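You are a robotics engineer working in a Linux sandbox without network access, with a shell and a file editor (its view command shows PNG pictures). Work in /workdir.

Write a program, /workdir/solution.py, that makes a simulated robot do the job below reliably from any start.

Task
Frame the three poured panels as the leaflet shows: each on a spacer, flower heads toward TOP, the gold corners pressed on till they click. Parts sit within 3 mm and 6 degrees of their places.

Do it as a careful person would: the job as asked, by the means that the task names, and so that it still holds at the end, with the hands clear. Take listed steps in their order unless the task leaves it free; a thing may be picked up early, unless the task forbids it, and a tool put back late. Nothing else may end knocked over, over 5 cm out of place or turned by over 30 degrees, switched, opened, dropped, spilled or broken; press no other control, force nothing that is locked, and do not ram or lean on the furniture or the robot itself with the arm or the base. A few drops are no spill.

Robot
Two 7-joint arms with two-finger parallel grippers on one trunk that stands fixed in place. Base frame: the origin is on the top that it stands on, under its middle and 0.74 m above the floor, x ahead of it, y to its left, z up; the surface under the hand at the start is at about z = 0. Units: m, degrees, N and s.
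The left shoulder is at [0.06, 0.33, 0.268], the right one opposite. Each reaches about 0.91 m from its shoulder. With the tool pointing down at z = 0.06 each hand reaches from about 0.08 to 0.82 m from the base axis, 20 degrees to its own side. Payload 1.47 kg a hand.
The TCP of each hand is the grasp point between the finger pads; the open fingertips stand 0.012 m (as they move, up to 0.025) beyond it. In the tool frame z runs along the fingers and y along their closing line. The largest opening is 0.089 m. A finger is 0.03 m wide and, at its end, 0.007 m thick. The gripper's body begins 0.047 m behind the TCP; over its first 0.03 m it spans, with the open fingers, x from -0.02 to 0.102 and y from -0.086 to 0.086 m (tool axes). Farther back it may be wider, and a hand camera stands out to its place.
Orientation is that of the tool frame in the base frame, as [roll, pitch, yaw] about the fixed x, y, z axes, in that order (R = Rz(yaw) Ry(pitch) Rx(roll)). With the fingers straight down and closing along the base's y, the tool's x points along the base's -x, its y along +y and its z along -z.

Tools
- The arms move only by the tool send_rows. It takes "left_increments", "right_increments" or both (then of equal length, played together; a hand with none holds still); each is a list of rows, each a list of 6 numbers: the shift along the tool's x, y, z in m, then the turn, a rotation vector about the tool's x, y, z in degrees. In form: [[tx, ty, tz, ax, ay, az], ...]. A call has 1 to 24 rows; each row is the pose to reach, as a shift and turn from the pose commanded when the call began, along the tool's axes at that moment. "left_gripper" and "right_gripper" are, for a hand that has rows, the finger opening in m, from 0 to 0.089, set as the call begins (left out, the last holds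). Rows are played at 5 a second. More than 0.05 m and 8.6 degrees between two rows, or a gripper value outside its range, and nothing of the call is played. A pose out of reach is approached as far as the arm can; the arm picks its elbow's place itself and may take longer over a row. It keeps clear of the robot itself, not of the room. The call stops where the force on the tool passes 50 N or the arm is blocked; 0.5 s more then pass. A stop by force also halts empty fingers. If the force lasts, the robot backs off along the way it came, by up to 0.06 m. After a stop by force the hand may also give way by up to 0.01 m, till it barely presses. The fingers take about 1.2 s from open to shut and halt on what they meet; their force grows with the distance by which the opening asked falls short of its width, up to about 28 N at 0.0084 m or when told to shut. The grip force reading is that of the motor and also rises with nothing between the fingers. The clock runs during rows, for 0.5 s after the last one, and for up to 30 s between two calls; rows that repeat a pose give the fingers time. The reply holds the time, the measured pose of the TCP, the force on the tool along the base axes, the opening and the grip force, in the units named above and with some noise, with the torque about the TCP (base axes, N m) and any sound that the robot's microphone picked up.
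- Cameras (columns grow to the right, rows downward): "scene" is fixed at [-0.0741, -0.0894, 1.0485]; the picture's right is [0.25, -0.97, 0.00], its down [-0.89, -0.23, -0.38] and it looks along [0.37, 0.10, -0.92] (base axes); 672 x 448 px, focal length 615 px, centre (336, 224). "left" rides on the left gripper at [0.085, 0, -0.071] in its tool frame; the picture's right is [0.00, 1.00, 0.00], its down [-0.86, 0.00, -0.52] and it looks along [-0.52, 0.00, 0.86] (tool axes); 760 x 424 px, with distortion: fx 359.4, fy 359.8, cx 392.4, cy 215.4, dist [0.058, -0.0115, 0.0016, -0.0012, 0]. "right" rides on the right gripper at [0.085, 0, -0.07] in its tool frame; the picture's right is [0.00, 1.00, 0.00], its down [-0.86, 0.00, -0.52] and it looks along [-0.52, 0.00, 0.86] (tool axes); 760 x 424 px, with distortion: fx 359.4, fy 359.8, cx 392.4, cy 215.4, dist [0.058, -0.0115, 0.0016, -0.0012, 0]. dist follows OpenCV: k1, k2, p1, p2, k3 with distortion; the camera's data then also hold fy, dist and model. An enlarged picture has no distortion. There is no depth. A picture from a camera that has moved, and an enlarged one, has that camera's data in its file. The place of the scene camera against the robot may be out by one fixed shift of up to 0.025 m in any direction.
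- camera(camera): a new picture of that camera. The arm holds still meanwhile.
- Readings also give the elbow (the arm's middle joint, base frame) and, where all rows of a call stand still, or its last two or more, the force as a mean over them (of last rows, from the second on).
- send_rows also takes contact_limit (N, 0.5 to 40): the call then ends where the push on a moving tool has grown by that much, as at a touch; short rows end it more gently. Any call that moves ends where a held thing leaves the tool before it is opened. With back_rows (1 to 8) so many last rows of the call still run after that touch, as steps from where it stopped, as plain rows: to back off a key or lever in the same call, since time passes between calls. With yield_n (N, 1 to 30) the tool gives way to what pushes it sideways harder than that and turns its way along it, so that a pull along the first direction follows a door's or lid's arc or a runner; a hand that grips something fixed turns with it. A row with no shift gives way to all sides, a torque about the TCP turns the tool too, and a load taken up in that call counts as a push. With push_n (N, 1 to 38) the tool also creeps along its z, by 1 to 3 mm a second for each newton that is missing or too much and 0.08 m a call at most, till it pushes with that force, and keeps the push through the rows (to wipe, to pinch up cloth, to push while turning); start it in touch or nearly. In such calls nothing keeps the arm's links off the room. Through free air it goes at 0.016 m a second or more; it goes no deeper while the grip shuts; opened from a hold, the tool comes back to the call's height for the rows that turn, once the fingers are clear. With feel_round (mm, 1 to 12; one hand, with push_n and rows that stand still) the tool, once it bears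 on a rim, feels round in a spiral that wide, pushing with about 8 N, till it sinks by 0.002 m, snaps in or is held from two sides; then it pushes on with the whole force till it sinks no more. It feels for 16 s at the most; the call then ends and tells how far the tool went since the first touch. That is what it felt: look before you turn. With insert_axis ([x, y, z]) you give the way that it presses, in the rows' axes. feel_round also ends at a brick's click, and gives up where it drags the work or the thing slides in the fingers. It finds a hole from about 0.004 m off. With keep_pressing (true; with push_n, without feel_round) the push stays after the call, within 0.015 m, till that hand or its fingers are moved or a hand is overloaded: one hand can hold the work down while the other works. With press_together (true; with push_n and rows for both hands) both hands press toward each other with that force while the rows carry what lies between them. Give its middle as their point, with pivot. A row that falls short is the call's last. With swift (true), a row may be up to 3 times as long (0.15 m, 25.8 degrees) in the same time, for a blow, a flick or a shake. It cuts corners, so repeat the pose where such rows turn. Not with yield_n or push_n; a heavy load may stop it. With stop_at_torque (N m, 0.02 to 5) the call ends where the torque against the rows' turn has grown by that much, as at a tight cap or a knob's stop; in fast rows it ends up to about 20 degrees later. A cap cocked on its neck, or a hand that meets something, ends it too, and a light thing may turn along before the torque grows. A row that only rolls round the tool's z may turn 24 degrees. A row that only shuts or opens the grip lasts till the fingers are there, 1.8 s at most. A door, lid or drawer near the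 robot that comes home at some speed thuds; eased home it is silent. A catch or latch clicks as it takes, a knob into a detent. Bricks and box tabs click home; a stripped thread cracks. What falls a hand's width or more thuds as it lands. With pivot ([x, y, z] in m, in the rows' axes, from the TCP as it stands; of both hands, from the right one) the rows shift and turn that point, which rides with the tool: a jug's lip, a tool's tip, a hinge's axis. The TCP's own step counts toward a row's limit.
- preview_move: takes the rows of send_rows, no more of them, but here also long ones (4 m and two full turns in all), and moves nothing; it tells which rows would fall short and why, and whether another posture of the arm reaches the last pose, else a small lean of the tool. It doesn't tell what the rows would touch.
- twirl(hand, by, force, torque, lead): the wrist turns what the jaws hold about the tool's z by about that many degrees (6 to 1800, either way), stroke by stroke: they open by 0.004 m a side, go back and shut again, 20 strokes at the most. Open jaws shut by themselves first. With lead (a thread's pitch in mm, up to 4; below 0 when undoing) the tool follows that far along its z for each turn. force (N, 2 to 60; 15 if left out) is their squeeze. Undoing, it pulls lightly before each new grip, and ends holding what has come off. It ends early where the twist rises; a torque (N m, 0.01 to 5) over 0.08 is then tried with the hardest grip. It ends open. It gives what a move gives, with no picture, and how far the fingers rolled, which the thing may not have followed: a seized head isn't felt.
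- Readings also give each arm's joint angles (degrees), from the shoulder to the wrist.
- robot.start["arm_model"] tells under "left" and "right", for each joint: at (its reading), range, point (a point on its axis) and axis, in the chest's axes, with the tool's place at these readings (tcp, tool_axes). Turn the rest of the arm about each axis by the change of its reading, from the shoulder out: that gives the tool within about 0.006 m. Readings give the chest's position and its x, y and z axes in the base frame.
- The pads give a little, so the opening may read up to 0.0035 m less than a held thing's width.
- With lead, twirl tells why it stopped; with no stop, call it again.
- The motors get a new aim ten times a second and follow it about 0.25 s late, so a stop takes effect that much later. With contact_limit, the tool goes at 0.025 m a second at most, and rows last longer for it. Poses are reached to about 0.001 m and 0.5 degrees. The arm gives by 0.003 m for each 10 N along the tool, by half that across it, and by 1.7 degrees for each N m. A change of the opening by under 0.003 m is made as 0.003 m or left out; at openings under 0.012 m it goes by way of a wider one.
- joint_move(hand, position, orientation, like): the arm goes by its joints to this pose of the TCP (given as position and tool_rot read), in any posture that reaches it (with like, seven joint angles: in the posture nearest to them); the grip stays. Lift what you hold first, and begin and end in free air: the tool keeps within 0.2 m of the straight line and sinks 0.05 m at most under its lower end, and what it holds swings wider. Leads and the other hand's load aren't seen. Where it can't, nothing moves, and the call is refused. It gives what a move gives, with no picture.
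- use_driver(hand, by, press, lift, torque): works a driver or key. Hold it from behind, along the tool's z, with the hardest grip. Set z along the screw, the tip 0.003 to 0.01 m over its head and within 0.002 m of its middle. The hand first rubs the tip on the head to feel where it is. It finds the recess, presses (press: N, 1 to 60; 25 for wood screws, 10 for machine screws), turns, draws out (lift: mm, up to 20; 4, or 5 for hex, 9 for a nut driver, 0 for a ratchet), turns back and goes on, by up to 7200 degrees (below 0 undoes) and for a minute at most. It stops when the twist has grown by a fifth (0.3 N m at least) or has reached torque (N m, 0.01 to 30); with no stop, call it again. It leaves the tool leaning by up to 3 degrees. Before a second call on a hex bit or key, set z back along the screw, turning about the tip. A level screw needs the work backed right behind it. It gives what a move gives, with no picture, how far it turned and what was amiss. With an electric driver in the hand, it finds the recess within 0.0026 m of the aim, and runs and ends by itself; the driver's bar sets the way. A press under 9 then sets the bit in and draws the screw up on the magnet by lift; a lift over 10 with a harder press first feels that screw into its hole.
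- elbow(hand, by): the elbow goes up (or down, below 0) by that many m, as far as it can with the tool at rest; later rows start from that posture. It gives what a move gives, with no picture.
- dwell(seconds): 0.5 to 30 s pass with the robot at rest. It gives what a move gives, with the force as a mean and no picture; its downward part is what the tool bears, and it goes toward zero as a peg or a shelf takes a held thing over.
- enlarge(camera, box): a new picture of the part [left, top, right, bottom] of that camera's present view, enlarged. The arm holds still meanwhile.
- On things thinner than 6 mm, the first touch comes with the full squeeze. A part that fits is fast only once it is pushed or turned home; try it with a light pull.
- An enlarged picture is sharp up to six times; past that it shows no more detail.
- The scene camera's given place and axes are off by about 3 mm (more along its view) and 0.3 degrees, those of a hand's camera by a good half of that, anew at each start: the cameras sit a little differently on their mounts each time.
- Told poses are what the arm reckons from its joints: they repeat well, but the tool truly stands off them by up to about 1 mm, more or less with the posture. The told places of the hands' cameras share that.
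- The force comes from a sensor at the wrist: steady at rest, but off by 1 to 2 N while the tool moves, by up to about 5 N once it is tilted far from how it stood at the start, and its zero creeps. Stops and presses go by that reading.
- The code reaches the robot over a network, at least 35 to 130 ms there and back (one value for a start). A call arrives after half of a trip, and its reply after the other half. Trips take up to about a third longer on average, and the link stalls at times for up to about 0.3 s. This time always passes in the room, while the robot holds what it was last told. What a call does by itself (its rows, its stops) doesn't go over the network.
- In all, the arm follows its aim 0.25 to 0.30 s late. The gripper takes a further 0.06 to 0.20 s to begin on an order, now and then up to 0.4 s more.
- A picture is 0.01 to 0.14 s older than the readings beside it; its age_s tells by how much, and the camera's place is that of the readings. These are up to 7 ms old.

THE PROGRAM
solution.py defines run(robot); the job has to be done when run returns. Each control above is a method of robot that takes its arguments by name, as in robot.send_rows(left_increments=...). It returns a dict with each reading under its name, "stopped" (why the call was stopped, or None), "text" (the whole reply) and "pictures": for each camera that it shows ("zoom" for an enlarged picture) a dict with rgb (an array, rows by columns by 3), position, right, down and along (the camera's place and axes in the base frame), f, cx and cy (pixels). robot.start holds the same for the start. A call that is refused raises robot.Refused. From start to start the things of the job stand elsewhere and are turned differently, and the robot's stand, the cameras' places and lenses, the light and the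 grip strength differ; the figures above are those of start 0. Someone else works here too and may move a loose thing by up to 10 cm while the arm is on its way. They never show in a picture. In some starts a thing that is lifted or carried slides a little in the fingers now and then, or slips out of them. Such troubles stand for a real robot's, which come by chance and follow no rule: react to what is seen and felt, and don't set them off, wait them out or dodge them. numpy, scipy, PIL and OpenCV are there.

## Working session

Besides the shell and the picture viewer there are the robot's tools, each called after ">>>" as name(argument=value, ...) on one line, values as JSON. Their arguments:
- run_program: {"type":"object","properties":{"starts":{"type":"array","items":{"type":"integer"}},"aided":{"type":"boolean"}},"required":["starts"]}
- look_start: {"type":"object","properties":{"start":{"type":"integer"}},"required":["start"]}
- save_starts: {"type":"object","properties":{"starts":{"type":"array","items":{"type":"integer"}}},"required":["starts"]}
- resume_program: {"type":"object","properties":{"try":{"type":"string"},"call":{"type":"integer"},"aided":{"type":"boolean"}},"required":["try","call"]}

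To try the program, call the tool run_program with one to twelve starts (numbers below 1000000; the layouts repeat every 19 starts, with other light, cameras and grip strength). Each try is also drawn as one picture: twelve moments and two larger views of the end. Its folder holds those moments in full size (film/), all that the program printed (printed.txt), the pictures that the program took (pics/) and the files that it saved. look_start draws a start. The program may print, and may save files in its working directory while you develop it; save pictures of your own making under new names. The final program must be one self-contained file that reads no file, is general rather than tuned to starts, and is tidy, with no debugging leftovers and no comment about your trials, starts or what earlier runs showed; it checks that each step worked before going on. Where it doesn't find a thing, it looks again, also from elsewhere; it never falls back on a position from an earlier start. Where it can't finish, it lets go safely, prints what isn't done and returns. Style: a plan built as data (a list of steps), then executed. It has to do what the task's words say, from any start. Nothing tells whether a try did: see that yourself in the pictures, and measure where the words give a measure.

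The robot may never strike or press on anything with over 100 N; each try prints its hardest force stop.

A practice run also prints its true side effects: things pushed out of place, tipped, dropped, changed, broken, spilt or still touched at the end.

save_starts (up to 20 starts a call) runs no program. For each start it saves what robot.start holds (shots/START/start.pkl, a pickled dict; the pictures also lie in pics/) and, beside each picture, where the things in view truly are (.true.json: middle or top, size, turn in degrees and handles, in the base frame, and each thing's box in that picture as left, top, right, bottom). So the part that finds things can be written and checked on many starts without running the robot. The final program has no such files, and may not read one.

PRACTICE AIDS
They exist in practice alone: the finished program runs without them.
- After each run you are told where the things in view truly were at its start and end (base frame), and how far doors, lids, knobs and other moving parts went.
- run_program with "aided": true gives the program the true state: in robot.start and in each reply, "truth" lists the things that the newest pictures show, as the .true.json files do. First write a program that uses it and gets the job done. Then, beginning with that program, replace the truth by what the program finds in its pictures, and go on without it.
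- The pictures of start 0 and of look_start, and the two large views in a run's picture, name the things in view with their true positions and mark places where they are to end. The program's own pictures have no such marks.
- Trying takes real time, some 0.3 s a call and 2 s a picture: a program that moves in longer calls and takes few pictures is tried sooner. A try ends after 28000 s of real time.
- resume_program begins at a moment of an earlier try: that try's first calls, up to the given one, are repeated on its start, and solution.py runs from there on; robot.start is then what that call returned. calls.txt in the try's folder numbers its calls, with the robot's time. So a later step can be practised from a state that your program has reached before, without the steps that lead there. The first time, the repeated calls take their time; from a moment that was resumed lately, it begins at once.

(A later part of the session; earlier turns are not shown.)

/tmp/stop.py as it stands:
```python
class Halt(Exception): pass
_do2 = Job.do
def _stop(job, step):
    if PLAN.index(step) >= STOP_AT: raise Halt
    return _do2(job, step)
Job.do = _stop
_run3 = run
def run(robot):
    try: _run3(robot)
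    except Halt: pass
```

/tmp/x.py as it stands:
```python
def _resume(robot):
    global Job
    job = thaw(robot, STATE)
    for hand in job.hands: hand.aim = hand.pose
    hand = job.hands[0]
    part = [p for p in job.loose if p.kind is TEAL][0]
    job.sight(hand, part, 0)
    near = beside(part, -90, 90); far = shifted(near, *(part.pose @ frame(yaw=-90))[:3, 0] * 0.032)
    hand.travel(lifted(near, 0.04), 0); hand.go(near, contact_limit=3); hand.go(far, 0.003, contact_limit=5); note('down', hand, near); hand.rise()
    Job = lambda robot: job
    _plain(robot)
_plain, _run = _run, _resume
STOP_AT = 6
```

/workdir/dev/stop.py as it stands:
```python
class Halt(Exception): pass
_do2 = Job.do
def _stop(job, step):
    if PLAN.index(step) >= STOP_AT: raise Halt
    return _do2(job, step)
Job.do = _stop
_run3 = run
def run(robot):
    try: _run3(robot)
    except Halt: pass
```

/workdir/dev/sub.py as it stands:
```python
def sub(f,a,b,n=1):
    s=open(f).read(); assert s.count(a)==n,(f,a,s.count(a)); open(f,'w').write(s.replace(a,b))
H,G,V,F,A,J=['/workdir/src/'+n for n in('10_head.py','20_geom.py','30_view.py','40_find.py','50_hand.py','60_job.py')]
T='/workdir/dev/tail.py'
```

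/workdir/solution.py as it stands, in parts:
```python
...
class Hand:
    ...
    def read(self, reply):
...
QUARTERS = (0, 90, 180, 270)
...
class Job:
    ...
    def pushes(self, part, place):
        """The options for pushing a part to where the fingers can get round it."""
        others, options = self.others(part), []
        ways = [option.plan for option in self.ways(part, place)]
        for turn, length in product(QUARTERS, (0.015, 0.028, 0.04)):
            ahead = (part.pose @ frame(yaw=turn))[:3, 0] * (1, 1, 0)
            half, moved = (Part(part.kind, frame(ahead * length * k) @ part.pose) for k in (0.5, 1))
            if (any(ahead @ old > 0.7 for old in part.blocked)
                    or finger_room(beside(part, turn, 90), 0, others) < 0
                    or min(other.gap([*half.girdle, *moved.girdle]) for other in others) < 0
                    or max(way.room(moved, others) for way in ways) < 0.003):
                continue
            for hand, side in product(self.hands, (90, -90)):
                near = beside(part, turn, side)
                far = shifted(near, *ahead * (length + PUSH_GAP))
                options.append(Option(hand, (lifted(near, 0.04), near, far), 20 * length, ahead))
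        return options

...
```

```bash
cd /workdir && grep -vE "hover|board|check|press" runs/038_start151/log.txt | cut -c1-150
```

```text
  5/1 R sight  teal panel [ 356. -523.    4.] 0.72 err [ 0.1 -0.2] yaw -0 tilt 0 z [0.004, 0.02]
 12/1 R down   [ -6.8 -31.    0.3] lean 0 F [0. 2. 3.] 
 54/9   whole  ([-0.3, -0.4, 0.1], 367, 0.66) ([-0.3, -0.4, 0.1], 367, 0.66)
 54/9 L survey [ 0.3  -0.27] 9 lon(328,124,177) cor(286,-69,172) lon(326,74,177) sho(322,26,177) corL(438,14,83) pur(338,-603,168) corL(390,-79,6) sho
---- call 54 step 4 teal panel
 54/9 R way    teal panel 0 0 0 0 6.5
 59/10 R sight  teal panel [ 350. -548.    4.] 0.71 err [-0.3 -0. ] yaw -0 tilt 0 z [0.004, 0.02]
 59/10 R way    teal panel 180 180 0 0 6.5
 63/10 R bump   [ 0.6 -0.7 10.1] stopped in row 2 (right hand): the force
Trouble: the fingers can't get round the teal panel.
104/18   whole  ([0.5, -0.3, 0.1], 373, 0.67) ([0.5, -0.3, 0.1], 373, 0.67)
104/18 L survey [ 0.3  -0.27] 9 cor(284,-71,172) corL(390,-79,6) lon(326,124,177) sho(320,-19,177) lon(324,74,177) pur(338,-603,165) corL(436,16,83) s
---- call 104 step 4 teal panel
104/18 R way    teal panel 180 180 0 0 6.7
109/19 R sight  teal panel [ 350. -547.    4.] 0.62 err [-0.2  0.7] yaw -0 tilt 0 z [0.004, 0.02]
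109/19 R way    teal panel 0 0 0 0 6.7
113/19 R bump   [ 0.2 -0.3  9.7] stopped in row 2 (right hand): the force
Trouble: the fingers can't get round the teal panel.
158/27   whole  ([0.0, -0.4, 0.1], 367, 0.66) ([0.0, -0.4, 0.1], 368, 0.67)
158/27 L survey [ 0.3  -0.27] 9 sho(322,28,177) sho(320,-21,177) corL(436,16,77) lon(326,76,177) pur(338,-605,168) lon(328,122,177) corL(390,-79,6) te
---- call 158 step 4 teal panel
158/27 R way    teal panel 0 0 0.015 0 6.9
163/28 R sight  teal panel [ 351. -548.    4.] 0.78 err [ 0.6 -0.2] yaw -0 tilt 0 z [0.004, 0.02]
163/28 R way    teal panel 180 180 0.015 0 6.8
167/28 R bump   [ 0.3 -0.3 10.1] stopped in row 2 (right hand): the force
Trouble: the fingers can't get round the teal panel.
208/36   whole  ([-0.1, -0.2, 0.1], 370, 0.67) ([-0.1, -0.2, 0.1], 370, 0.67)
208/36 L survey [ 0.3  -0.27] 9 cor(286,-69,172) lon(328,124,177) lon(326,74,177) sho(322,26,177) corL(438,14,83) pur(338,-603,168) corL(392,-77,6) sh
---- call 208 step 4 teal panel
208/36 R way    teal panel 180 180 0.015 0 7.0
213/37 R sight  teal panel [ 350. -548.    4.] 0.61 err [-0.   0.5] yaw -0 tilt 0 z [0.004, 0.02]
213/37 R way    teal panel 0 0 0.015 0 7.1
217/37 R bump   [-0.7 -0.4 10.2] stopped in row 2 (right hand): the force
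Trouble: the fingers can't get round the teal panel.
258/45   whole  ([-0.1, -0.3, 0.1], 362, 0.65) ([-0.1, -0.3, 0.1], 362, 0.65)
258/45 L survey [ 0.3  -0.27] 9 corL(390,-79,6) cor(284,-71,172) sho(320,-19,177) lon(326,124,177) corL(436,14,77) pur(338,-603,165) lon(324,74,177) t
---- call 258 step 4 teal panel
258/45 R way    teal panel 0 0 0.03 0 7.3
263/46 R sight  teal panel [ 350. -548.    4.] 0.76 err [ 0.1 -0.1] yaw -0 tilt 0 z [0.004, 0.02]
263/46 R way    teal panel 180 180 0.03 0 7.2
267/46 R bump   [ 0.1  0.1 10.3] stopped in row 2 (right hand): the force
Trouble: the fingers can't get round the teal panel.
312/54   whole  ([0.1, -0.3, 0.1], 369, 0.67) ([0.1, -0.3, 0.1], 369, 0.67)
312/54 L survey [ 0.3  -0.27] 9 sho(322,28,177) sho(320,-21,177) lon(324,76,177) corL(436,14,83) pur(338,-605,168) lon(328,122,177) tea(352,-547,168) 
---- call 312 step 4 teal panel
312/54 R way    teal panel 180 180 0.03 0 7.3
317/55 R sight  teal panel [ 350. -547.    4.] 0.64 err [-0.2  0.7] yaw -0 tilt 0 z [0.004, 0.02]
317/55 R way    teal panel 0 0 0.03 0 7.4
321/55 R bump   [-0.4 -0.5 10.2] stopped in row 2 (right hand): the force
Trouble: the fingers can't get round the teal panel.
361/63   whole  ([0.3, -0.3, 0.1], 376, 0.68) ([0.3, -0.3, 0.1], 375, 0.68)
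361/63 L survey [ 0.3  -0.27] 9 lon(328,124,177) cor(286,-69,172) sho(322,26,177) corL(392,-79,6) lon(324,76,177) corL(438,14,83) pur(338,-605,168) sh
---- call 361 step 4 teal panel
361/63 R way    teal panel 0 0 0.045 0 7.7
366/64 R sight  teal panel [ 350. -548.    4.] 0.74 err [0.2 0. ] yaw -0 tilt 0 z [0.004, 0.02]
366/64 R way    teal panel 180 180 0.045 0 7.6
370/64 R bump   [ 0.2 -0.  10.2] stopped in row 2 (right hand): the force
Trouble: the fingers can't get round the teal panel.
412/72   whole  ([0.0, -0.6, 0.1], 370, 0.67) ([0.0, -0.6, 0.1], 370, 0.67)
412/72 L survey [ 0.3  -0.27] 9 corL(390,-77,6) cor(284,-69,172) sho(320,-17,177) lon(326,124,177) corL(438,16,83) lon(324,74,177) pur(338,-603,165) t
---- call 412 step 4 teal panel
412/72 R way    teal panel 180 180 0.045 0 7.7
417/73 R sight  teal panel [ 350. -547.    4.] 0.61 err [0.  0.7] yaw -0 tilt 0 z [0.004, 0.02]
417/73 R way    teal panel 0 0 0.045 0 7.8
421/73 R bump   [ 0.   0.9 10. ] stopped in row 2 (right hand): the force
Trouble: the fingers can't get round the teal panel.
465/81   whole  ([-0.0, -0.4, 0.1], 366, 0.66) ([-0.0, -0.4, 0.1], 367, 0.66)
465/81 L survey [ 0.3  -0.27] 9 sho(322,28,177) sho(320,-21,177) lon(326,76,177) corL(436,16,77) pur(338,-605,168) lon(328,122,177) tea(352,-547,168) 
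---- call 465 step 4 teal panel
465/81 R way    teal panel 0 0 0 15 7.8
470/82 R sight  teal panel [ 350. -548.    4.] 0.71 err [ 0.1 -0.1] yaw -0 tilt 0 z [0.004, 0.02]
470/82 R way    teal panel 180 180 0 15 7.9
474/82 R bump   [-0.1 -0.3 10. ] stopped in row 2 (right hand): the force
Trouble: the fingers can't get round the teal panel.
515/90   whole  ([-0.1, -0.5, 0.1], 370, 0.67) ([-0.1, -0.5, 0.1], 370, 0.67)
515/90 L survey [ 0.3  -0.27] 9 lon(328,124,177) cor(286,-69,172) sho(322,26,177) lon(326,74,177) corL(436,14,83) pur(338,-603,168) corL(390,-79,6) sh
---- call 515 step 4 teal panel
515/90 R way    teal panel 180 180 0 -15 8.0
520/91 R sight  teal panel [ 350. -547.    4.] 0.62 err [-0.2  0.8] yaw -0 tilt 0 z [0.004, 0.02]
520/91 R way    teal panel 180 180 0 -15 7.9
526/91 R bump   [-0.1  0.3 10.3] stopped in row 2 (right hand): the force
Trouble: the fingers can't get round the teal panel.
cpu 55 calls 530 pics 91
```

```bash
cd /workdir && python3 - <<'EOF'
exec(open('/workdir/dev/sub.py').read())
sub(J,'product(QUARTERS, (0.015, 0.028, 0.04))','product(QUARTERS, (0.015, 0.03, 0.045, 0.06))')
EOF
grep -n "^----" runs/033_start209/log.txt | head -6; grep -c REFUSED runs/033_start209/log.txt; C=$(grep "step 4 " runs/033_start209/log.txt | head -1 | awk '{print $3}'); echo $C; python3 dev/state.py 033_start209 $C; dev/build.sh dev/tail.py /tmp/state.py /tmp/x.py dev/stop.py; echo "TRIES = 3" >> solution.py
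```

```text
4:---- call 67 step 0 spacer
13:---- call 121 step 0 spacer
25:---- call 172 step 1 spacer
35:---- call 209 step 2 spacer
45:---- call 242 step 3 blue panel
55:---- call 273 step 4 teal panel
0
273
```

```bash
cd /workdir && ls && ls runs | tail -8 && wc -l src/*.py solution.py && tail -40 solution.py
```

```text
dev
pics
runs
shots
solution.py
src
start0
truth
view
033_start202
033_start205
033_start209
034_start202
035_start151
036_start151
037_start151
038_start151
    88 src/10_head.py
   100 src/20_geom.py
   196 src/30_view.py
   248 src/40_find.py
   209 src/50_hand.py
   726 src/60_job.py
  1696 solution.py
  3263 total
    for h, v in zip(job.hands, d['hands']): h.mount_fix, h.white, h.mount, h.aim = map(np.array, v)
    return job
_do = Job.do
def do(job, step):
    STATES[CALLS[0]] = freeze(job); print('---- call', CALLS[0], 'step', PLAN.index(step), step.kind.name)
    return _do(job, step)
Job.do = do
_run = run
def run(robot):
    t0 = time.process_time()
    try: _run(Spy(robot))
    finally:
        for e in LOG: e['pic']['rgb'] = cv2.imencode('.png', e['pic']['rgb'])[1]
        pickle.dump(LOG, open('log.pkl', 'wb')); pickle.dump((REPLIES, STATES), open('calls.pkl', 'wb')); print('cpu %.0f calls %d pics %d' % (time.process_time() - t0, CALLS[0], len(LOG)))

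STATE = {'board': [[0.9286365641985616, 0.37099074332588367, 0.0, 0.2571660906608089], [-0.3709907433258837, 0.9286365641985613, 0.0, 0.023069164100586452], [0.0, 0.0, 1.0, 0.0], [0.0, 0.0, 0.0, 1.0]], 'spare': [0.3100000000000002, -0.2959999999999995], 'done': [0, 1, 2, 3], 'put': [0, 1, 2, 3], 'loose': [(7, [[1.0, 0.0, 0.0, 0.3120000000000002], [0.0, 1.0, 0.0, 0.33000000000000107], [0.0, 0.0, 1.0, 0.004], [0.0, 0.0, 0.0, 1.0]]), (7, [[1.0, 0.0, 0.0, 0.3120000000000002], [0.0, 1.0, 0.0, 0.282000000000001], [0.0, 0.0, 1.0, 0.004], [0.0, 0.0, 0.0, 1.0]]), (3, [[1.0, 0.0, 0.0, 0.3880000000000003], [0.0, 1.0, 0.0, -0.2979999999999995], [0.0, 0.0, 1.0, 0.004], [0.0, 0.0, 0.0, 1.0]]), (6, [[1.0, 0.0, 0.0, 0.3120000000000002], [0.0, 1.0, 0.0, 0.42400000000000115], [0.0, 0.0, 1.0, 0.004], [0.0, 0.0, 0.0, 1.0]]), (5, [[0.1119644761033079, -0.9937122098932425, 0.0, 0.2920000000000002], [0.9937122098932425, 0.1119644761033079, 0.0, 0.22000000000000097], [0.0, 0.0, 1.0, 0.004], [0.0, 0.0, 0.0, 1.0]]), (5, [[1.0, 0.0, 0.0, 0.46600000000000036], [0.0, 1.0, 0.0, 0.23000000000000098], [0.0, 0.0, 1.0, 0.004], [0.0, 0.0, 0.0, 1.0]]), (6, [[1.0, 0.0, 0.0, 0.3120000000000002], [0.0, 1.0, 0.0, 0.3780000000000011], [0.0, 0.0, 1.0, 0.004], [0.0, 0.0, 0.0, 1.0]]), (5, [[-0.9937122098932427, -0.11196447610330754, 0.0, 0.33600000000000024], [0.11196447610330754, -0.9937122098932427, 0.0, 0.20800000000000096], [0.0, 0.0, 1.0, 0.004], [0.0, 0.0, 0.0, 1.0]]), (5, [[-0.9749279121818236, -0.2225209339563145, 0.0, 0.4260000000000003], [0.2225209339563145, -0.9749279121818236, 0.0, 0.21000000000000096], [0.0, 0.0, 1.0, 0.004], [0.0, 0.0, 0.0, 1.0]]), (2, [[1.0, 0.0, 0.0, 0.3880000000000003], [0.0, 1.0, 0.0, -0.2119999999999994], [0.0, 0.0, 1.0, 0.004], [0.0, 0.0, 0.0, 1.0]])], 'hands': [([[0.9999991321609235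, 0.0006153535198168711, -0.0011649109173809027, 0.002158585177719535], [-0.0006146913589902946, 0.9999996493704455, 0.0005686945746207747, 0.0007313840515148212], [0.0011652604571368984, -0.0005679780204104968, 0.9999991597841648, 0.0013908914556413222], [0.0, 0.0, 0.0, 1.0]], [202.5, 200.5, 190.0], [[-0.0006933132341834538, -0.855616463276062, -0.5176098792408454, 0.08509999999999995], [0.9999997426375961, -0.0004977095263895126, -0.0005167300736893945, -0.0002999999999999947], [0.00018450339026705487, -0.5176101042833211, 0.8556165881411536, -0.07090000000000002], [0.0, 0.0, 0.0, 1.0]], [[0.3713687547678729, 0.9284853319327263, -0.0004861768550320444, 0.19170000000000004], [0.9284850491196953, -0.3713680476848525, 0.0011343367832479234, 0.049999999999999996], [0.0008726645152346372, -0.0008726651798074628, -0.9999992384557739, 0.11], [0.0, 0.0, 0.0, 1.0]]), ([[0.9999966522776644, 0.0004576905972539883, -0.0025467533805077617, -0.0006310333390644522], [-0.00045207662381182266, 0.9999974678912728, 0.0022045039734909498, 0.0006932820694643654], [0.0025477559125915744, -0.0022033452657538193, 0.9999943270886339, -0.0012308625214090389], [0.0, 0.0, 0.0, 1.0]], [176.0, 173.0, 164.0], [[-0.0014858690600205425, -0.8559143985366537, -0.517115397731275, 0.08467647612677776], [0.9999986808551413, -0.001611063493757028, -0.00020679070696741076, -0.00047634624331011066], [-0.000656110595767541, -0.51711502284507, 0.8559156632909745, -0.07084883545272797], [0.0, 0.0, 0.0, 1.0]], [[-2.220446049250313e-16, -1.0, 0.0, 0.26], [-1.0, 2.220446049250313e-16, 0.0, 0.62], [0.0, 0.0, -1.0, 0.22], [0.0, 0.0, 0.0, 1.0]])]}
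def _resume(robot):
    global Job
    job = thaw(robot, STATE)
    for hand in job.hands: hand.aim = hand.pose
    hand = job.hands[0]
    part = [p for p in job.loose if p.kind is TEAL][0]
    job.sight(hand, part, 0)
    near = beside(part, -90, 90); far = shifted(near, *(part.pose @ frame(yaw=-90))[:3, 0] * 0.032)
    hand.travel(lifted(near, 0.04), 0); hand.go(near, contact_limit=3); hand.go(far, 0.003, contact_limit=5); note('down', hand, near); hand.rise()
    Job = lambda robot: job
    _plain(robot)
_plain, _run = _run, _resume
STOP_AT = 6
class Halt(Exception): pass
_do2 = Job.do
def _stop(job, step):
    if PLAN.index(step) >= STOP_AT: raise Halt
    return _do2(job, step)
Job.do = _stop
_run3 = run
def run(robot):
    try: _run3(robot)
    except Halt: pass
TRIES = 3
```

```bash
cd /workdir && cat src/60_job.py
```

```text
# -------------------------------------------------------------------- grips

TIP_LEANS = (60, -30)  # the hand leans from one to the other to tip a corner over
ROLL = 44              # it rolls by so much to put a moulding on its edge
QUARTERS = (0, 90, 180, 270)
LEANS = (0, 15, -15, 30, -25)
LEAST_BITE = 0.005
PUSH_GAP = 0.003       # between the fingers and a part that they are about to push


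def pinch(pose, lean, width):
    """The stance that has the middle of its fingertips at the pose's origin."""
    return stance_of(pose @ frame(pitch=lean) @ frame((0, 0, fingertip(width))) @ FINGERS_DOWN)


def tip_drop(lean):
    """How far a leaning fingertip's edge hangs below its middle."""
    return 0.015 * abs(np.sin(np.radians(lean)))


def grasp(part, shift=0, lean=0):
    """The stance that takes a part across its width."""
    kind = part.kind
    tips = (-kind.hold - shift, 0, kind.size[2] - kind.bite + tip_drop(lean))
    return pinch(part.pose @ frame(tips), lean, kind.size[1])


def finger_room(stance, opening, parts):
    """The gap between the parts and the fingers, which thicken toward the hand."""
    fingers = [(x, side * (opening / 2 + share * (0.007 + 0.4 * up)), fingertip(opening) - up)
               for x, side, share, up in product((-0.015, 0, 0.015), (-1, 1), (0.3, 1),
                                                 np.arange(0, 0.025, 0.005))]
    points = apply(tool_pose(stance), fingers)
    near = [part for part in parts if norm(part.pose[:2, 3] - stance[:2]) < 0.2]
    return min([part.gap(points) for part in near], default=1)


@dataclass(frozen=True)
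class Way:
    """A way to carry a part: the hand, its turns to the part and to the place, and the grip."""
    hand: Hand
    first: int
    second: int
    shift: float
    lean: float

    def held(self, part):
        """The part with its x along the hand's heading."""
        kind = CROSSWISE if part.kind is LYING and self.first % 180 else part.kind
        return Part(kind, part.pose @ frame(yaw=self.first))

    def grasp(self, part):
        return grasp(part, self.shift, self.lean)

    def room(self, part, others):
        held = self.held(part)
        return finger_room(self.grasp(held), held.kind.size[1], others)


@dataclass(frozen=True, eq=False)
class Option:
    """The stances that a hand must reach to do a thing, and what else speaks against it."""
    hand: Hand
    stances: tuple
    drawback: float
    plan: object = None

    @property
    def cost(self):
        return self.drawback + sum(map(self.hand.strain, self.stances))


def lookout(part, turn):
    """The stance whose camera has the whole of a part straight below, between open fingers."""
    pose, size = frame(part.pose[:3, 3], yaw_of(part.pose) + turn), part.kind.size
    x, y, z = apply(pose, (0.056 - max(size[turn % 180 > 0] / 2 - 0.055, 0), 0, 0))
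    return stance_at(x, y, max(z, TRAY_FLOOR) + 0.106 + 0.16 * size[0], yaw_of(pose), 20)


def on_top(part, turn, lean):
    """The stance with the shut fingertips, or their lower edge, amid a part's top."""
    back = 0.015 * np.cos(np.radians(lean)) * np.sign(lean)
    tips = frame(yaw=turn) @ frame((-back, 0, part.kind.size[2] + tip_drop(lean)))
    return pinch(part.pose @ tips, lean, 0)


def beside(part, turn, side):
    """The stance with the shut fingertips low beside a part, to push it the way of the turn."""
    length, height = part.kind.size[turn % 180 > 0], 0.009
    back = length / 2 + 0.007 + 0.4 * (part.kind.size[2] - height) + PUSH_GAP
    return pinch(part.pose @ frame(yaw=turn) @ frame((-back, 0, height), side), 0, 0)


def tipping(part, leans):
    """The stances that take a corner at one lean and put it down at the other, and its travel."""
    length, width, height = part.kind.size
    first, second = (tip_drop(lean) + 0.004 for lean in leans)
    along = np.sign(leans[0]) * (second - length / 2)
    take, put = (pinch(part.pose @ frame((along, 0, up)), lean, width)
                 for up, lean in zip((first, second), leans))
    return take, put, along + np.sign(leans[0]) * (first - height / 2)


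def rolled(part, angle):
    """The part rolled about a lower edge, toward its y if the angle is positive."""
    edge = frame((0, np.sign(angle) * part.kind.size[1] / 2, 0))
    return Part(part.kind, part.pose @ edge @ frame(roll=-angle) @ inv(edge))


def overturning(kind, place):
    """The stances that it takes to turn a corner or a moulding over at a place."""
    if kind.upright is CORNER:
        return tipping(Part(LYING, place), TIP_LEANS)[:2]
    part = Part(SIDEWAYS[kind.upright], place)
    return grasp(rolled(part, -ROLL)), grasp(rolled(part, ROLL))


def take(hand, part, stance, opening):
    """Takes hold of a part. Fingers that are stopped on the way down grip higher, if they can."""
    if not hand.travel(lifted(stance, 0.045), opening=opening):
        hand.failed.append(stance)
        raise Trouble(f"the {hand.side} hand can't get to the {part.kind.name}")
    hand.go(stance, contact_limit=6)
    if hand.pose[2, 3] - stance[2] > part.kind.bite - LEAST_BITE:
        hand.failed.append(stance)
        note("bump", hand, hand.pose[:3, 3] - stance[:3], hand.stopped)
        raise Trouble(f"the fingers can't get round the {part.kind.name}")
    hand.set_opening(0)
    if abs(hand.opening - part.kind.size[1]) > 0.003:
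        note("grip", hand)
        hand.set_opening(max(opening, min(hand.opening + 0.008, WIDE_OPEN)))
        raise Trouble(f"the fingers missed the {part.kind.name}")
    x, _, z, _, pitch, _ = stance_of(inv(hand.pose) @ part.pose)
    hand.load = Part(part.kind, frame((x, 0, z), pitch=pitch) @ FINGERS_DOWN)
    hand.origin = stance_of(hand.pose)


def check_grip(hand):
    if hand.opening < hand.load.kind.size[1] - 0.004:
        name, hand.load = hand.load.kind.name, None
        raise Trouble(f"the {name} slipped out of the fingers")


def follow_load(hand, view):
    """Brings the held part's place in the fingers up to date."""
    found = fit_held(view, hand.load)
    note("hover", hand, view, found)
    if found.share < (0.4 if hand.load.kind in PANELS else 0.55):
        raise Trouble(f"the {hand.load.kind.name} isn't held as it should be")
    hand.load.pose = inv(view.tool) @ found.pose


def carry(hand, stance):
    arrived = hand.travel(stance)
    check_grip(hand)
    if not arrived:
        hand.failed.append(stance)
        raise Trouble(f"the {hand.side} arm can't carry the {hand.load.kind.name} there")


def release(hand, gap):
    hand.set_opening(hand.opening + gap)
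    hand.load = None
    hand.rise()


def set_down(hand, stance):
    """Lowers the held part till it stands, and lets go."""
    if hand.go(lifted(stance, 0.012), contact_limit=6):
        hand.go(lifted(stance, -0.008), contact_limit=4, shift=0.002)
    note("set", hand, hand.pose[:3, 3] - stance[:3])
    release(hand, 0.008)


def look_aslant(hand, stance):
    if not hand.travel(stance, WIDE_OPEN):
        raise Trouble(f"the {hand.side} camera can't get to look from the side")
    return hand.view()


def tip_over(hand, part):
    """Tips a corner a quarter turn, toward its hole."""
    leans = TIP_LEANS
    if part.kind is LYING and not part.half_turned:
        view = look_aslant(hand, lifted(tipping(part, leans[::-1])[0], 0.06))
        end = part.pose @ frame((-LYING.size[0] / 2, 0, LYING.size[2] / 2), pitch=90)
        if hollow(view, end) < 0.31:
            leans = leans[::-1]
    first, second, along = tipping(part, leans)
    take(hand, part, first, part.kind.size[1] + 0.014)
    arrived = hand.go(lifted(first, 0.03)) and hand.go(lifted(second, 0.03))
    check_grip(hand)
    if not arrived:
        raise Trouble(f"the {hand.side} arm can't tip the corner")
    set_down(hand, second)
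    part.half_turned = part.kind is INVERTED
    part.kind = CORNER if part.kind is LYING else LYING
    part.pose = part.pose @ frame((along, 0, 0))


def roll_over(hand, part):
    """Rolls a moulding onto its edge, toward its holes; the upper finger then pushes it over."""
    upright, (_, width, height), side = part.kind.upright, part.kind.size, 1
    if part.kind is SIDEWAYS[upright] and not part.half_turned:
        aslant = tool_pose(grasp(rolled(part, ROLL))) @ frame((0, 0, -0.07))
        view = look_aslant(hand, stance_of(aslant))
        if not drilled(view, part.pose @ frame((0, width / 2, height / 2), roll=-90), upright):
            side = -1
    take(hand, part, grasp(part), width + 0.014)
    arc = [hand.carrying(rolled(part, side * angle).pose) for angle in np.linspace(0, ROLL, 12)]
    arrived = hand.send([lifted(stance, 0.005) for stance in arc + arc[-1:]])
    check_grip(hand)
    if not arrived:
        raise Trouble(f"the {hand.side} arm can't roll the {upright.name}")
    hand.go(lifted(arc[-1], -0.004), 0.002, contact_limit=3)
    note("roll", hand, side, (hand.pose[:3, 3] - arc[-1][:3]) * 1000)
    onward = side * part.pose[:2, 1]
    pushed = shifted(hand.stance, *onward * 0.012)
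    hand.load = None
    hand.send(hand.in_steps([pushed], 0.001, 8) + [shifted(pushed, *onward * 2 * up, up)
                                                   for up in np.linspace(0.0015, 0.012, 8)],
              width + 0.003)
    hand.rise()
    part.half_turned = part.kind is UPTURNED[upright]
    part.kind = upright if part.kind is SIDEWAYS[upright] else SIDEWAYS[upright]
    part.pose = part.pose @ frame((0, side * (width + height) / 2, 0))


def enter_frame(hand, place):
    """Brings a moulding down between its two corners.

    There is hardly any play, so its far end goes in first, feels for that corner
    and is held against it while the near end follows.
    """
    kind = hand.load.kind
    length = kind.size[0]

    def move(along, far, near, shift, limit=8):
        far_end = frame((length / 2 + along, 0, kind.entry + far - kind.seat),
                        pitch=np.degrees((near - far) / length))
        stance = hand.carrying(place @ far_end @ frame((-length / 2, 0, 0)))
        hand.go(stance, shift, contact_limit=limit)
        note("enter", hand, place)

    move(-0.003, 0.010, 0.022, 0.02)
    move(-0.003, -0.007, 0.005, 0.004)
    move(0.003, -0.007, 0.005, 0.0007, limit=2.5)
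    felt = np.clip((inv(place) @ hand.pose @ hand.load.pose)[0, 3], 0, 0.003)
    move(felt + 0.0012, -0.007, -0.006, 0.002)
    move(felt, -0.009, -0.009, 0.002)


def insert(hand, place):
    """Lowers the held part onto its pegs or its spacer; True if it went down all the way."""
    kind, home = hand.load.kind, hand.carrying(place)
    if kind in MOULDINGS:
        enter_frame(hand, place)
    else:
        hand.go(lifted(home, kind.entry + 0.005 - kind.seat), contact_limit=6)
    hand.go(lifted(home, -0.003), 0.002, contact_limit=5)
    note("down", hand, home)
    check_grip(hand)
    for radius in (0.001, 0.002, 0.003):
        left = hand.pose[2, 3] - home[2]
        if not 0.0025 < left < 0.0135:
            break
        circle = [(radius * np.cos(a), radius * np.sin(a)) for a in np.arange(12) * np.pi / 5]
        hand.send([shifted(home, x, y, left) for x, y in circle + [(0, 0)] * 3], push_n=5)
        note("circle", hand, home)
    check_grip(hand)
    return hand.pose[2, 3] - home[2] < 0.003


def press(hand, top, forces):
    """Presses with each force in turn till something clicks; gives the height felt, above top."""
    heard = len(hand.sounds)
    for force in forces:
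        if hand.go(lifted(top, 0.004), contact_limit=5):
            hand.send(hand.in_steps([lifted(hand.stance, -0.022)], 0.001, 8), contact_limit=force)
        note("press", hand, top)
        if hand.sounds[heard:]:
            break
    height = hand.pose[2, 3] - top[2]
    hand.rise()
    return height


# ------------------------------------------------------------------ the job

SURVEY = {"right": (-0.705, -0.525, -0.345, -0.165), "left": (0.485, 0.305, 0.125)}
SURVEY_SHIFTS = ((0, 0), (0.04, 0.045), (-0.03, -0.045))  # no two surveys in a row see the same
HOVER = 0.072  # height of a held part's underside while it and its place are measured
TRIES = 10     # for each step
FRAME = Kind("frame", (*BOARD_SIZE[:2], FRAME_TOP), "dark", 0, 0, 0)


class Job:
    """What is known of the table, and the work on it."""

    def __init__(self, robot):
        self.hands = [Hand(robot, side) for side in SURVEY]
        self.uncalibrated = list(self.hands)
        self.survey_shifts = cycle(SURVEY_SHIFTS)
        self.board = None
        self.loose = []
        self.put_in = []        # the steps whose part has been left in its place
        self.done = []          # those of them that have passed their check
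        self.spare_room = None  # where the spacers and panels lay; parts are stood up there

    def place_of(self, step):
        return self.board @ frame((step.x, step.y, step.kind.seat), step.yaw)

    @property
    def in_sight(self):
        """The steps put in, but for spacers that a panel covers."""
        covered = [step.x for step in self.put_in if step.kind in PANELS]
        return [step for step in self.put_in if not (step.kind is SPACER and step.x in covered)]

    @property
    def placed(self):
        return [Part(step.kind, self.place_of(step)) for step in self.in_sight]

    def others(self, part):
        return [other for other in self.loose if other is not part] + self.placed

    # ---- reaching

    def clear_for(self, hand):
        for other in self.hands:
            if other is not hand and not other.park():
                raise Trouble(f"the {other.side} arm can't get out of the way")

    def easiest(self, options, purpose):
        """The easiest option that is in reach."""
        for _ in range(40):
            option = min(options, key=lambda option: option.cost)
            hand = option.hand
            self.clear_for(hand)
            beyond = [stance for stance in option.stances
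                      if hand.strain(stance) > 1 and not hand.can_stand(stance)]
            if not beyond:
                return option
            hand.beyond += beyond
        raise Trouble(f"no arm can {purpose}")

    def visit(self, options, opening, purpose):
        """Goes to the first stance of the easiest option that the arm finds a way to."""
        for _ in range(4):
            option = self.easiest(options, purpose)
            if option.hand.travel(option.stances[0], opening):
                return option
            note("visit", option.hand, purpose, option.stances[0])
            option.hand.failed.append(option.stances[0])
        raise Trouble(f"no arm can {purpose}")

    def look_at(self, part, wanted_hand, wanted_turn):
        """Brings a camera straight above a part, if possible the hand and the turn wanted."""
        options = [Option(hand, (lookout(part, turn),),
                          2 * (hand is not wanted_hand) + abs(wrap(turn - wanted_turn, 180)) / 90
                          + (turn != wanted_turn) / 2)
                   for hand, turn in product(self.hands, QUARTERS)]
< truncated lines 362-417 >
...           return self.board @ frame((*values[6:8], 0), values[8])

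        def errors(values):
            for view in views:
                view.correct(nudge(values[:6]))
            return np.concatenate(
                [found.edges.errors(view, moved(values)) * np.sqrt(found.edges.weights)
                 for view, found in zip(views, fits)] + [values[:3] / 0.002, values[3:6] / 0.2])

        scale = [0.001] * 3 + [0.1] * 3 + [0.001, 0.001, 0.1]
        values = least_squares(errors, np.zeros(9), loss="soft_l1", f_scale=0.7, x_scale=scale).x
        hand.mount_fix, self.board = nudge(values[:6]), moved(values)
        note("calib", hand, values, fits)

    def view_board(self, guesses):
        """Measures the board in a view of the whole of it, and gives that view."""
        middle, yaw = guesses[0][:2, 3], yaw_of(guesses[0])
        options = [Option(hand, (stance_at(*middle, 0.21, yaw + turn, 20),), 0)
                   for hand, turn in product(self.hands, (90, -90))]
        view = self.visit(options, WIDE_OPEN, "get above the board").hand.view()
        shapes = RIM_SHAPES + [(apply(inv(self.board) @ part.pose, bevelled(part.kind.size)),
                                part.kind.tint, 1) for part in self.placed]
        fits = [fit(view, shapes, guess, (0.01, 0.01, 0, 0, 0, 3), (16, 10, 6, 3))
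                for guess in guesses]
        note("whole", None, view, fits, self.board)
        best = max(fits, key=lambda found: found.count)
        if best.share < 0.25:
            raise Trouble("the board isn't where it seemed to be")
        self.board = best.pose
        self.follow_board(view)
        return view

    def follow_board(self, view, *hiding):
        """Brings the board's pose up to date from the pegs; False if they aren't there."""
        found = fit_board(view, self.board, [part.solid for part in (*self.placed, *hiding)])
        note("board", None, view, found, self.board)
        if found is not None:
            self.board = found.pose
        return found is not None

    def sight(self, hand, part, turn):
        """Brings what is known of a loose part up to date. After a poor view it looks elsewhere."""
        kinds = [kind for kind in KINDS if kind.tint == part.kind.tint]
        for _ in range(4):
            looker = self.look_at(part, hand, turn)
            view = looker.view()
            seen = [other for other in find_parts([view], kinds, self.placed)
                    if other.kind.name == part.kind.name]
            found, share = min(seen, key=part.distance, default=None), 0
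            if found is not None:
                on_board = Part(FRAME, self.board).gap([found.pose[:3, 3]]) < 0
                found, share = settle(view, found, BOARD_SIZE[2] if on_board else TRAY_FLOOR)
            note("sight", looker, view, found or part, share)
            if share < 0.5:
                looker.failed.append(looker.stance)
                continue
            moved = part.distance(found)
            part.kind, part.pose = found.kind, found.pose
            if moved < 0.012:
                return
        raise Trouble(f"the {part.kind.name} isn't where it was")

    def sits(self, view, step):
        """Whether the view shows the step's part in its place, and the right way round."""
        kind, place = step.kind, self.place_of(step)
        endways = 0.002 * (kind not in MOULDINGS)  # their ends don't show against the corners
        found = fit(view, shape_of(kind), place, (endways, 0.002, 0, 0, 0, 2), (8, 5, 3, 3))
        error = inv(place) @ found.pose
        note("check", None, view, found, error, step)
        if kind in PANELS and crown(view, place @ frame((0, 0, kind.size[2]))) < -CLEAR_LEAD:
            return False
        face = box(*(np.linspace(-0.4, 0.4, 9) * side for side in kind.size[:2]), kind.size[2:])
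        shows = found.share > 0.35 or view.mean(kind.tint, apply(found.pose, face)) > 0.9
        return shows and norm(error[:2, 3]) < 0.005 and abs(yaw_of(error)) < 4

    def shows_in_place(self, step, hand, turn):
        """Looks at a step's place from close by, and from other sides if the part doesn't show."""
        for _ in range(3):
            looker = self.look_at(Part(step.kind, self.place_of(step)), hand, turn)
            view = looker.view()
            self.follow_board(view)
            if self.sits(view, step):
                return True
            looker.failed.append(looker.stance)
        return False

    # ---- choosing

    def ways(self, part, place):
        """The options for bringing a part to a place."""
        turns, shifts, leans = QUARTERS[::2], (0, 0.015, 0.03, 0.045), LEANS[:4]
        if part.kind.upright is CORNER:
            turns, shifts, leans = QUARTERS, (0,), LEANS
        others, options = self.others(part), []
        for values in product(self.hands, turns, turns, shifts, leans):
            way = Way(*values)
            if (way.first - way.second) % part.kind.symmetry == 0:
                held = way.held(part)
                stances = way.grasp(held), way.grasp(Part(held.kind, place @ frame(yaw=way.second)))
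                drawback = (25 * way.shift + abs(way.lean) / 10 + (held.kind is CROSSWISE)
                            + 6 * ramp(way.room(part, others), 0.005, 0))
                options.append(Option(way.hand, stances, drawback, way))
        return options

    def choose(self, part, place):
        option = self.easiest(self.ways(part, place), f"bring the {part.kind.name} to its place")
        note("way", option.hand, part.kind.name, *list(vars(option.plan).values())[1:], round(option.cost, 1))
        return option.plan

    def stage(self, part):
        """The hand and the place that suit best for standing a part up."""
        others, options = self.others(part) + [Part(FRAME, self.board)], []
        for offset, yaw in product(box((-0.03, 0, 0.03), (-0.03, 0, 0.03)), range(0, 360, 30)):
            place = frame((*self.spare_room + offset, TRAY_FLOOR), yaw)
            stances = overturning(part.kind, place)
            body = np.vstack([Part(part.kind, place).girdle]
                             + [apply(tool_pose(stance), BODY) for stance in stances])
            gap = min(other.gap(body) for other in others)
            drawback = 10 * norm(offset) + 6 * ramp(gap, 0.04, 0)
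            options += [Option(hand, stances, drawback, place) for hand in self.hands]
        option = min(options, key=lambda option: option.cost)
        return option.hand, option.plan

    def pick_for(self, step):
        """The loose part that suits a step best. One that is half stood up comes first."""
        missing = sum(other.kind is step.kind and other not in self.put_in for other in PLAN)
        spares = [part for part in self.loose if part.kind.name == step.kind.name][:missing]
        if not spares:
            raise Trouble(f"no {step.kind.name} is in sight")

        def cost(part):
            staged = (step.kind in (CORNER, *MOULDINGS)
                      and norm(part.pose[:2, 3] - self.spare_room) < 0.06)
            easiest = min(option.cost for option in self.ways(part, self.place_of(step)))
            return easiest + 20 * (part.kind is not step.kind) - 40 * staged

        return min(spares, key=cost)

    # ---- moving parts

    def pushes(self, part, place):
        """The options for pushing a part to where the fingers can get round it."""
        others, options = self.others(part), []
        ways = [option.plan for option in self.ways(part, place)]
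        for turn, length in product(QUARTERS, (0.015, 0.03, 0.045, 0.06)):
            ahead = (part.pose @ frame(yaw=turn))[:3, 0] * (1, 1, 0)
            half, moved = (Part(part.kind, frame(ahead * length * k) @ part.pose) for k in (0.5, 1))
            if (any(ahead @ old > 0.7 for old in part.blocked)
                    or finger_room(beside(part, turn, 90), 0, others) < 0
                    or min(other.gap([*half.girdle, *moved.girdle]) for other in others) < 0
                    or max(way.room(moved, others) for way in ways) < 0.003):
                continue
            for hand, side in product(self.hands, (90, -90)):
                near = beside(part, turn, side)
                far = shifted(near, *ahead * (length + PUSH_GAP))
                options.append(Option(hand, (lifted(near, 0.04), near, far), 20 * length, ahead))
        return options

    def push(self, part, options):
        """Pushes a part with the backs of the shut fingers."""
        option = self.visit(options, 0, f"push the {part.kind.name}")
        hand, (_, near, far) = option.hand, option.stances
        hand.go(near, contact_limit=3)
        if hand.pose[2, 3] - near[2] > 0.0035 or not hand.go(far, 0.003, contact_limit=4):
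            part.blocked += (option.plan,)
        note("drag", hand, (far - near)[:2] * 1000, (hand.pose[:3, 3] - near[:3]) * 1000, str(hand.stopped)[:20])
        part.pose = frame((*(hand.pose[:2, 3] - near[:2]), 0)) @ part.pose
        hand.rise()

    def fetch(self, part, place):
        """Takes up a part for a place, and gives the way; None if it isn't ready for that."""
        kind, looked = part.kind, []
        way = self.choose(part, place)
        while way.hand not in looked:
            looked.append(way.hand)
            self.sight(way.hand, part, way.first)
            if part.kind is not kind:
                return None
            way = self.choose(part, place)
        held, room = way.held(part), way.room(part, self.others(part))
        if room < 0 and (options := self.pushes(part, place)):
            self.push(part, options)
            return None
        spread = np.clip(2 * room - 0.003, 0.005, 0.014)
        take(way.hand, held, way.grasp(held), held.kind.size[1] + spread)
        return way

    def stand_up(self, part):
        """Brings a corner or a moulding to the spare room, and turns it over by a quarter."""
        hand, place = self.stage(part)

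        def turn_to_stage():
            turn = wrap(yaw_of(place) - yaw_of(part.pose))
            rest = wrap(turn, part.kind.symmetry)
            there = abs(rest) < 15 and norm(part.pose[:2, 3] - place[:2, 3]) < 0.02
            return round(turn - rest) % 360 if there else None

        if turn_to_stage() is None:
            way = self.fetch(part, place)
            if way is None:
                return
            stance = way.hand.carrying(place @ frame(yaw=way.second))
            carry(way.hand, lifted(stance, 0.04))
            set_down(way.hand, stance)
            part.pose, part.half_turned = place, False
        self.sight(hand, part, turn_to_stage())
        if part.kind is part.kind.upright or turn_to_stage() is None:
            return
        part.pose = frame((*part.pose[:2, 3], TRAY_FLOOR), yaw_of(part.pose) + turn_to_stage())
        self.clear_for(hand)
        try:
            (tip_over if part.kind.upright is CORNER else roll_over)(hand, part)
        except Trouble:
            hand.failed += overturning(part.kind, place)
            raise

    def seat(self, hand, step, turn):
        """Puts the held part in, measuring it and its place anew before each attempt."""
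        kind = step.kind
        inward = 0.025 * np.sign((step.x, step.y)) * (kind in MOULDINGS)  # so that its pegs show
        for _ in range(4):
            hover = self.board @ frame((*((step.x, step.y) - inward), HOVER), step.yaw + turn)
            carry(hand, hand.carrying(hover))
            view = hand.view()
            follow_load(hand, view)
            if not self.follow_board(view, Part(kind, view.tool @ hand.load.pose)):
                raise Trouble("the board isn't where it was")
            if insert(hand, self.place_of(step) @ frame(yaw=turn)):
                release(hand, 0.005)
                return
        hand.failed.append(hand.carrying(self.place_of(step) @ frame(yaw=turn)))
        raise Trouble(f"the {kind.name} won't go home")

    def bring(self, step):
        """Gets a part ready for a step and puts it in; gives the way that it was carried."""
        part = self.pick_for(step)
        for _ in range(8):
            if part.kind is not step.kind:
                self.stand_up(part)
            elif way := self.fetch(part, self.place_of(step)):
                self.seat(way.hand, step, way.second)
                self.loose.remove(part)
                self.put_in.append(step)
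                return way
        raise Trouble(f"the {step.kind.name} can't be got ready")

    def check(self, step, hand=None, turn=0, firm=True):
        """Looks at a part that has been put in, then presses it home and feels its height."""
        if self.shows_in_place(step, hand, turn):
            hand, top = self.above(Part(step.kind, self.place_of(step)), hand)
            height = press(hand, top, (18, 32) if firm and step.kind is CORNER else (5,))
            if -0.005 < height < 0.0025:
                self.done.append(step)
                return
        self.put_in.remove(step)
        raise Trouble(f"the {step.kind.name} doesn't sit in its place")

    def do(self, step):
        """Carries out one step of the plan, and checks it."""
        if step in self.put_in:
            self.check(step)
        else:
            way = self.bring(step)
            self.check(step, way.hand, way.second)

    def inspect(self):
        """Looks the finished frame over, and checks anew whatever is in doubt."""
        view = self.view_board([self.board])
        popped = any("pop" in hand.sounds for hand in self.hands)
        doubtful = [step for step in self.in_sight
                    if not self.sits(view, step) or (popped and step.kind is CORNER)]
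        for step in doubtful:
            self.done.remove(step)
            self.check(step, firm=popped)

    def let_go(self):
        """Puts back whatever is held, and lifts the hands."""
        for hand in self.hands:
            if hand.load is not None:
                hand.travel(lifted(hand.origin, 0.04))
                set_down(hand, hand.origin)
            hand.rise()


def run(robot):
    job = Job(robot)
    for hand in job.hands:
        x, y, _, heading = hand.stance[:4]
        hand.go(stance_at(min(x, 0.3), y, 0.22, heading))
    troubles, unsure = Counter(), True
    while max(troubles.values(), default=0) < TRIES:
        step = next((step for step in PLAN if step not in job.done), None)
        try:
            if unsure:
                job.survey()
            unsure = False
            if step is None:
                job.inspect()
                break
            job.do(step)
        except (Trouble, robot.Refused) as trouble:
            print(f"Trouble: {trouble}.")
            job.let_go()
            troubles[step] += 1
            unsure = True
    for hand in job.hands:
        hand.park()
    for step in PLAN:
        if step not in job.done:
            print(f"Not done: the {step.kind.name} at ({step.x}, {step.y}) on the board.")
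```

>>> resume_program(try="033_start209", call=273, aided=true)

```text
start 209: the program ran to its end; ended at 739 s after 199 calls; force stops 0; side effects: none; picture: runs/039_start209/film.png
truly, at the start (base frame, m): backing board middle [0.256, 0.023, 0.012], turned -22.0 degrees; spacer block middle [0.234, -0.212, 0.011], turned -90.0 degrees; blue canvas panel middle [0.388, -0.382, 0.012], turned -90.0 degrees; spacer block middle [0.234, -0.297, 0.011], turned -90.0 degrees; teal canvas panel middle [0.387, -0.212, 0.012], turned -90.0 degrees; purple canvas panel middle [0.387, -0.297, 0.012], turned -90.0 degrees; long moulding middle [0.312, 0.425, 0.016], turned -180.0 degrees; long moulding middle [0.312, 0.377, 0.016], turned -180.0 degrees; short moulding middle [0.312, 0.329, 0.016], turned -180.0 degrees; short moulding middle [0.312, 0.281, 0.016], turned -180.0 degrees; corner block middle [0.336, 0.208, 0.016], turned 166.0 degrees; corner block middle [0.293, 0.219, 0.016], turned -93.0 degrees; corner block middle [0.466, 0.23, 0.012], turned -179.0 degrees; corner block middle [0.424, 0.211, 0.016], turned 162.0 degrees; triptych leaflet middle [0.601, 0.029, 0.133], turned -91.0 degrees; panel tray middle [0.319, -0.297, 0.006], turned -90.0 degrees
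truly, at the end (base frame, m): backing board middle [0.257, 0.023, 0.012], turned -22.0 degrees; blue canvas panel middle [0.191, 0.05, 0.028], turned -23.0 degrees; spacer block middle [0.323, -0.003, 0.019], turned -22.0 degrees; teal canvas panel middle [0.256, 0.023, 0.028], turned -22.0 degrees; purple canvas panel middle [0.324, -0.003, 0.028], turned -22.0 degrees; long moulding middle [0.312, 0.425, 0.016], turned -180.0 degrees; long moulding middle [0.312, 0.377, 0.016], turned -180.0 degrees; short moulding middle [0.312, 0.329, 0.016], turned -180.0 degrees; short moulding middle [0.312, 0.281, 0.016], turned -180.0 degrees; corner block middle [0.336, 0.208, 0.016], turned 166.0 degrees; corner block middle [0.293, 0.219, 0.016], turned -93.0 degrees; corner block middle [0.466, 0.23, 0.012], turned -179.0 degrees; corner block middle [0.424, 0.211, 0.016], turned 162.0 degrees; yellow t-shirt middle [0.265, 0.605, 0.022], its own corners (two of the hem, then the upper outer ends) [[0.315, 0.629, 0.003], [0.261, 0.599, 0.002], [0.232, 0.667, 0.001], [0.309, 0.49, 0.001]], the middle of its top edge [0.219, 0.57, 0.002], 22% lying open; triptych leaflet middle [0.601, 0.029, 0.133], turned -91.0 degrees; panel tray middle [0.319, -0.297, 0.006], turned -90.0 degrees
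199 cpu 9 calls 199 pics 19
```

```bash
cd /workdir && ls runs/039_start209; grep -n -E "drag|bump|Trouble|way|----|grip" runs/039_start209/log.txt | head -60; head -30 runs/039_start209/printed.txt
```

```text
calls.pkl
calls.txt
film
film.png
log.pkl
log.txt
pics
printed.txt
solution.py
6:---- call 57 step 4 teal panel
7: 57/9 R way    teal panel 180 180 0 0 6.3
9: 62/10 R way    teal panel 180 180 0 0 6.3
10: 69/10 R drag   [48.   0.2] [8.84 0.37 0.24] stopped in row 5 (ri
11: 70/10 R way    teal panel 180 180 0 0 6.3
13: 74/11 R way    teal panel 180 180 0 0 6.3
14: 84/11 R drag   [-48.    -0.19] [-47.94   0.14   0.44] None
15: 92/11 L way    teal panel 0 0 0.045 0 2.6
17:106/12 R way    teal panel 180 180 0 0 6.3
19:112/13 R way    teal panel 180 180 0 0 6.3
20:119/13 R drag   [-18.   -0.1] [-17.24   0.4    0.14] None
21:127/13 L way    teal panel 0 0 0.045 0 2.5
23:138/14 L way    teal panel 0 0 0.045 0 2.5
30:---- call 164 step 5 purple panel
31:169/16 R way    purple panel 180 180 0 0 0.3
33:175/17 R way    purple panel 180 180 0 0 0.3
199 cpu 9 calls 199 pics 19
```

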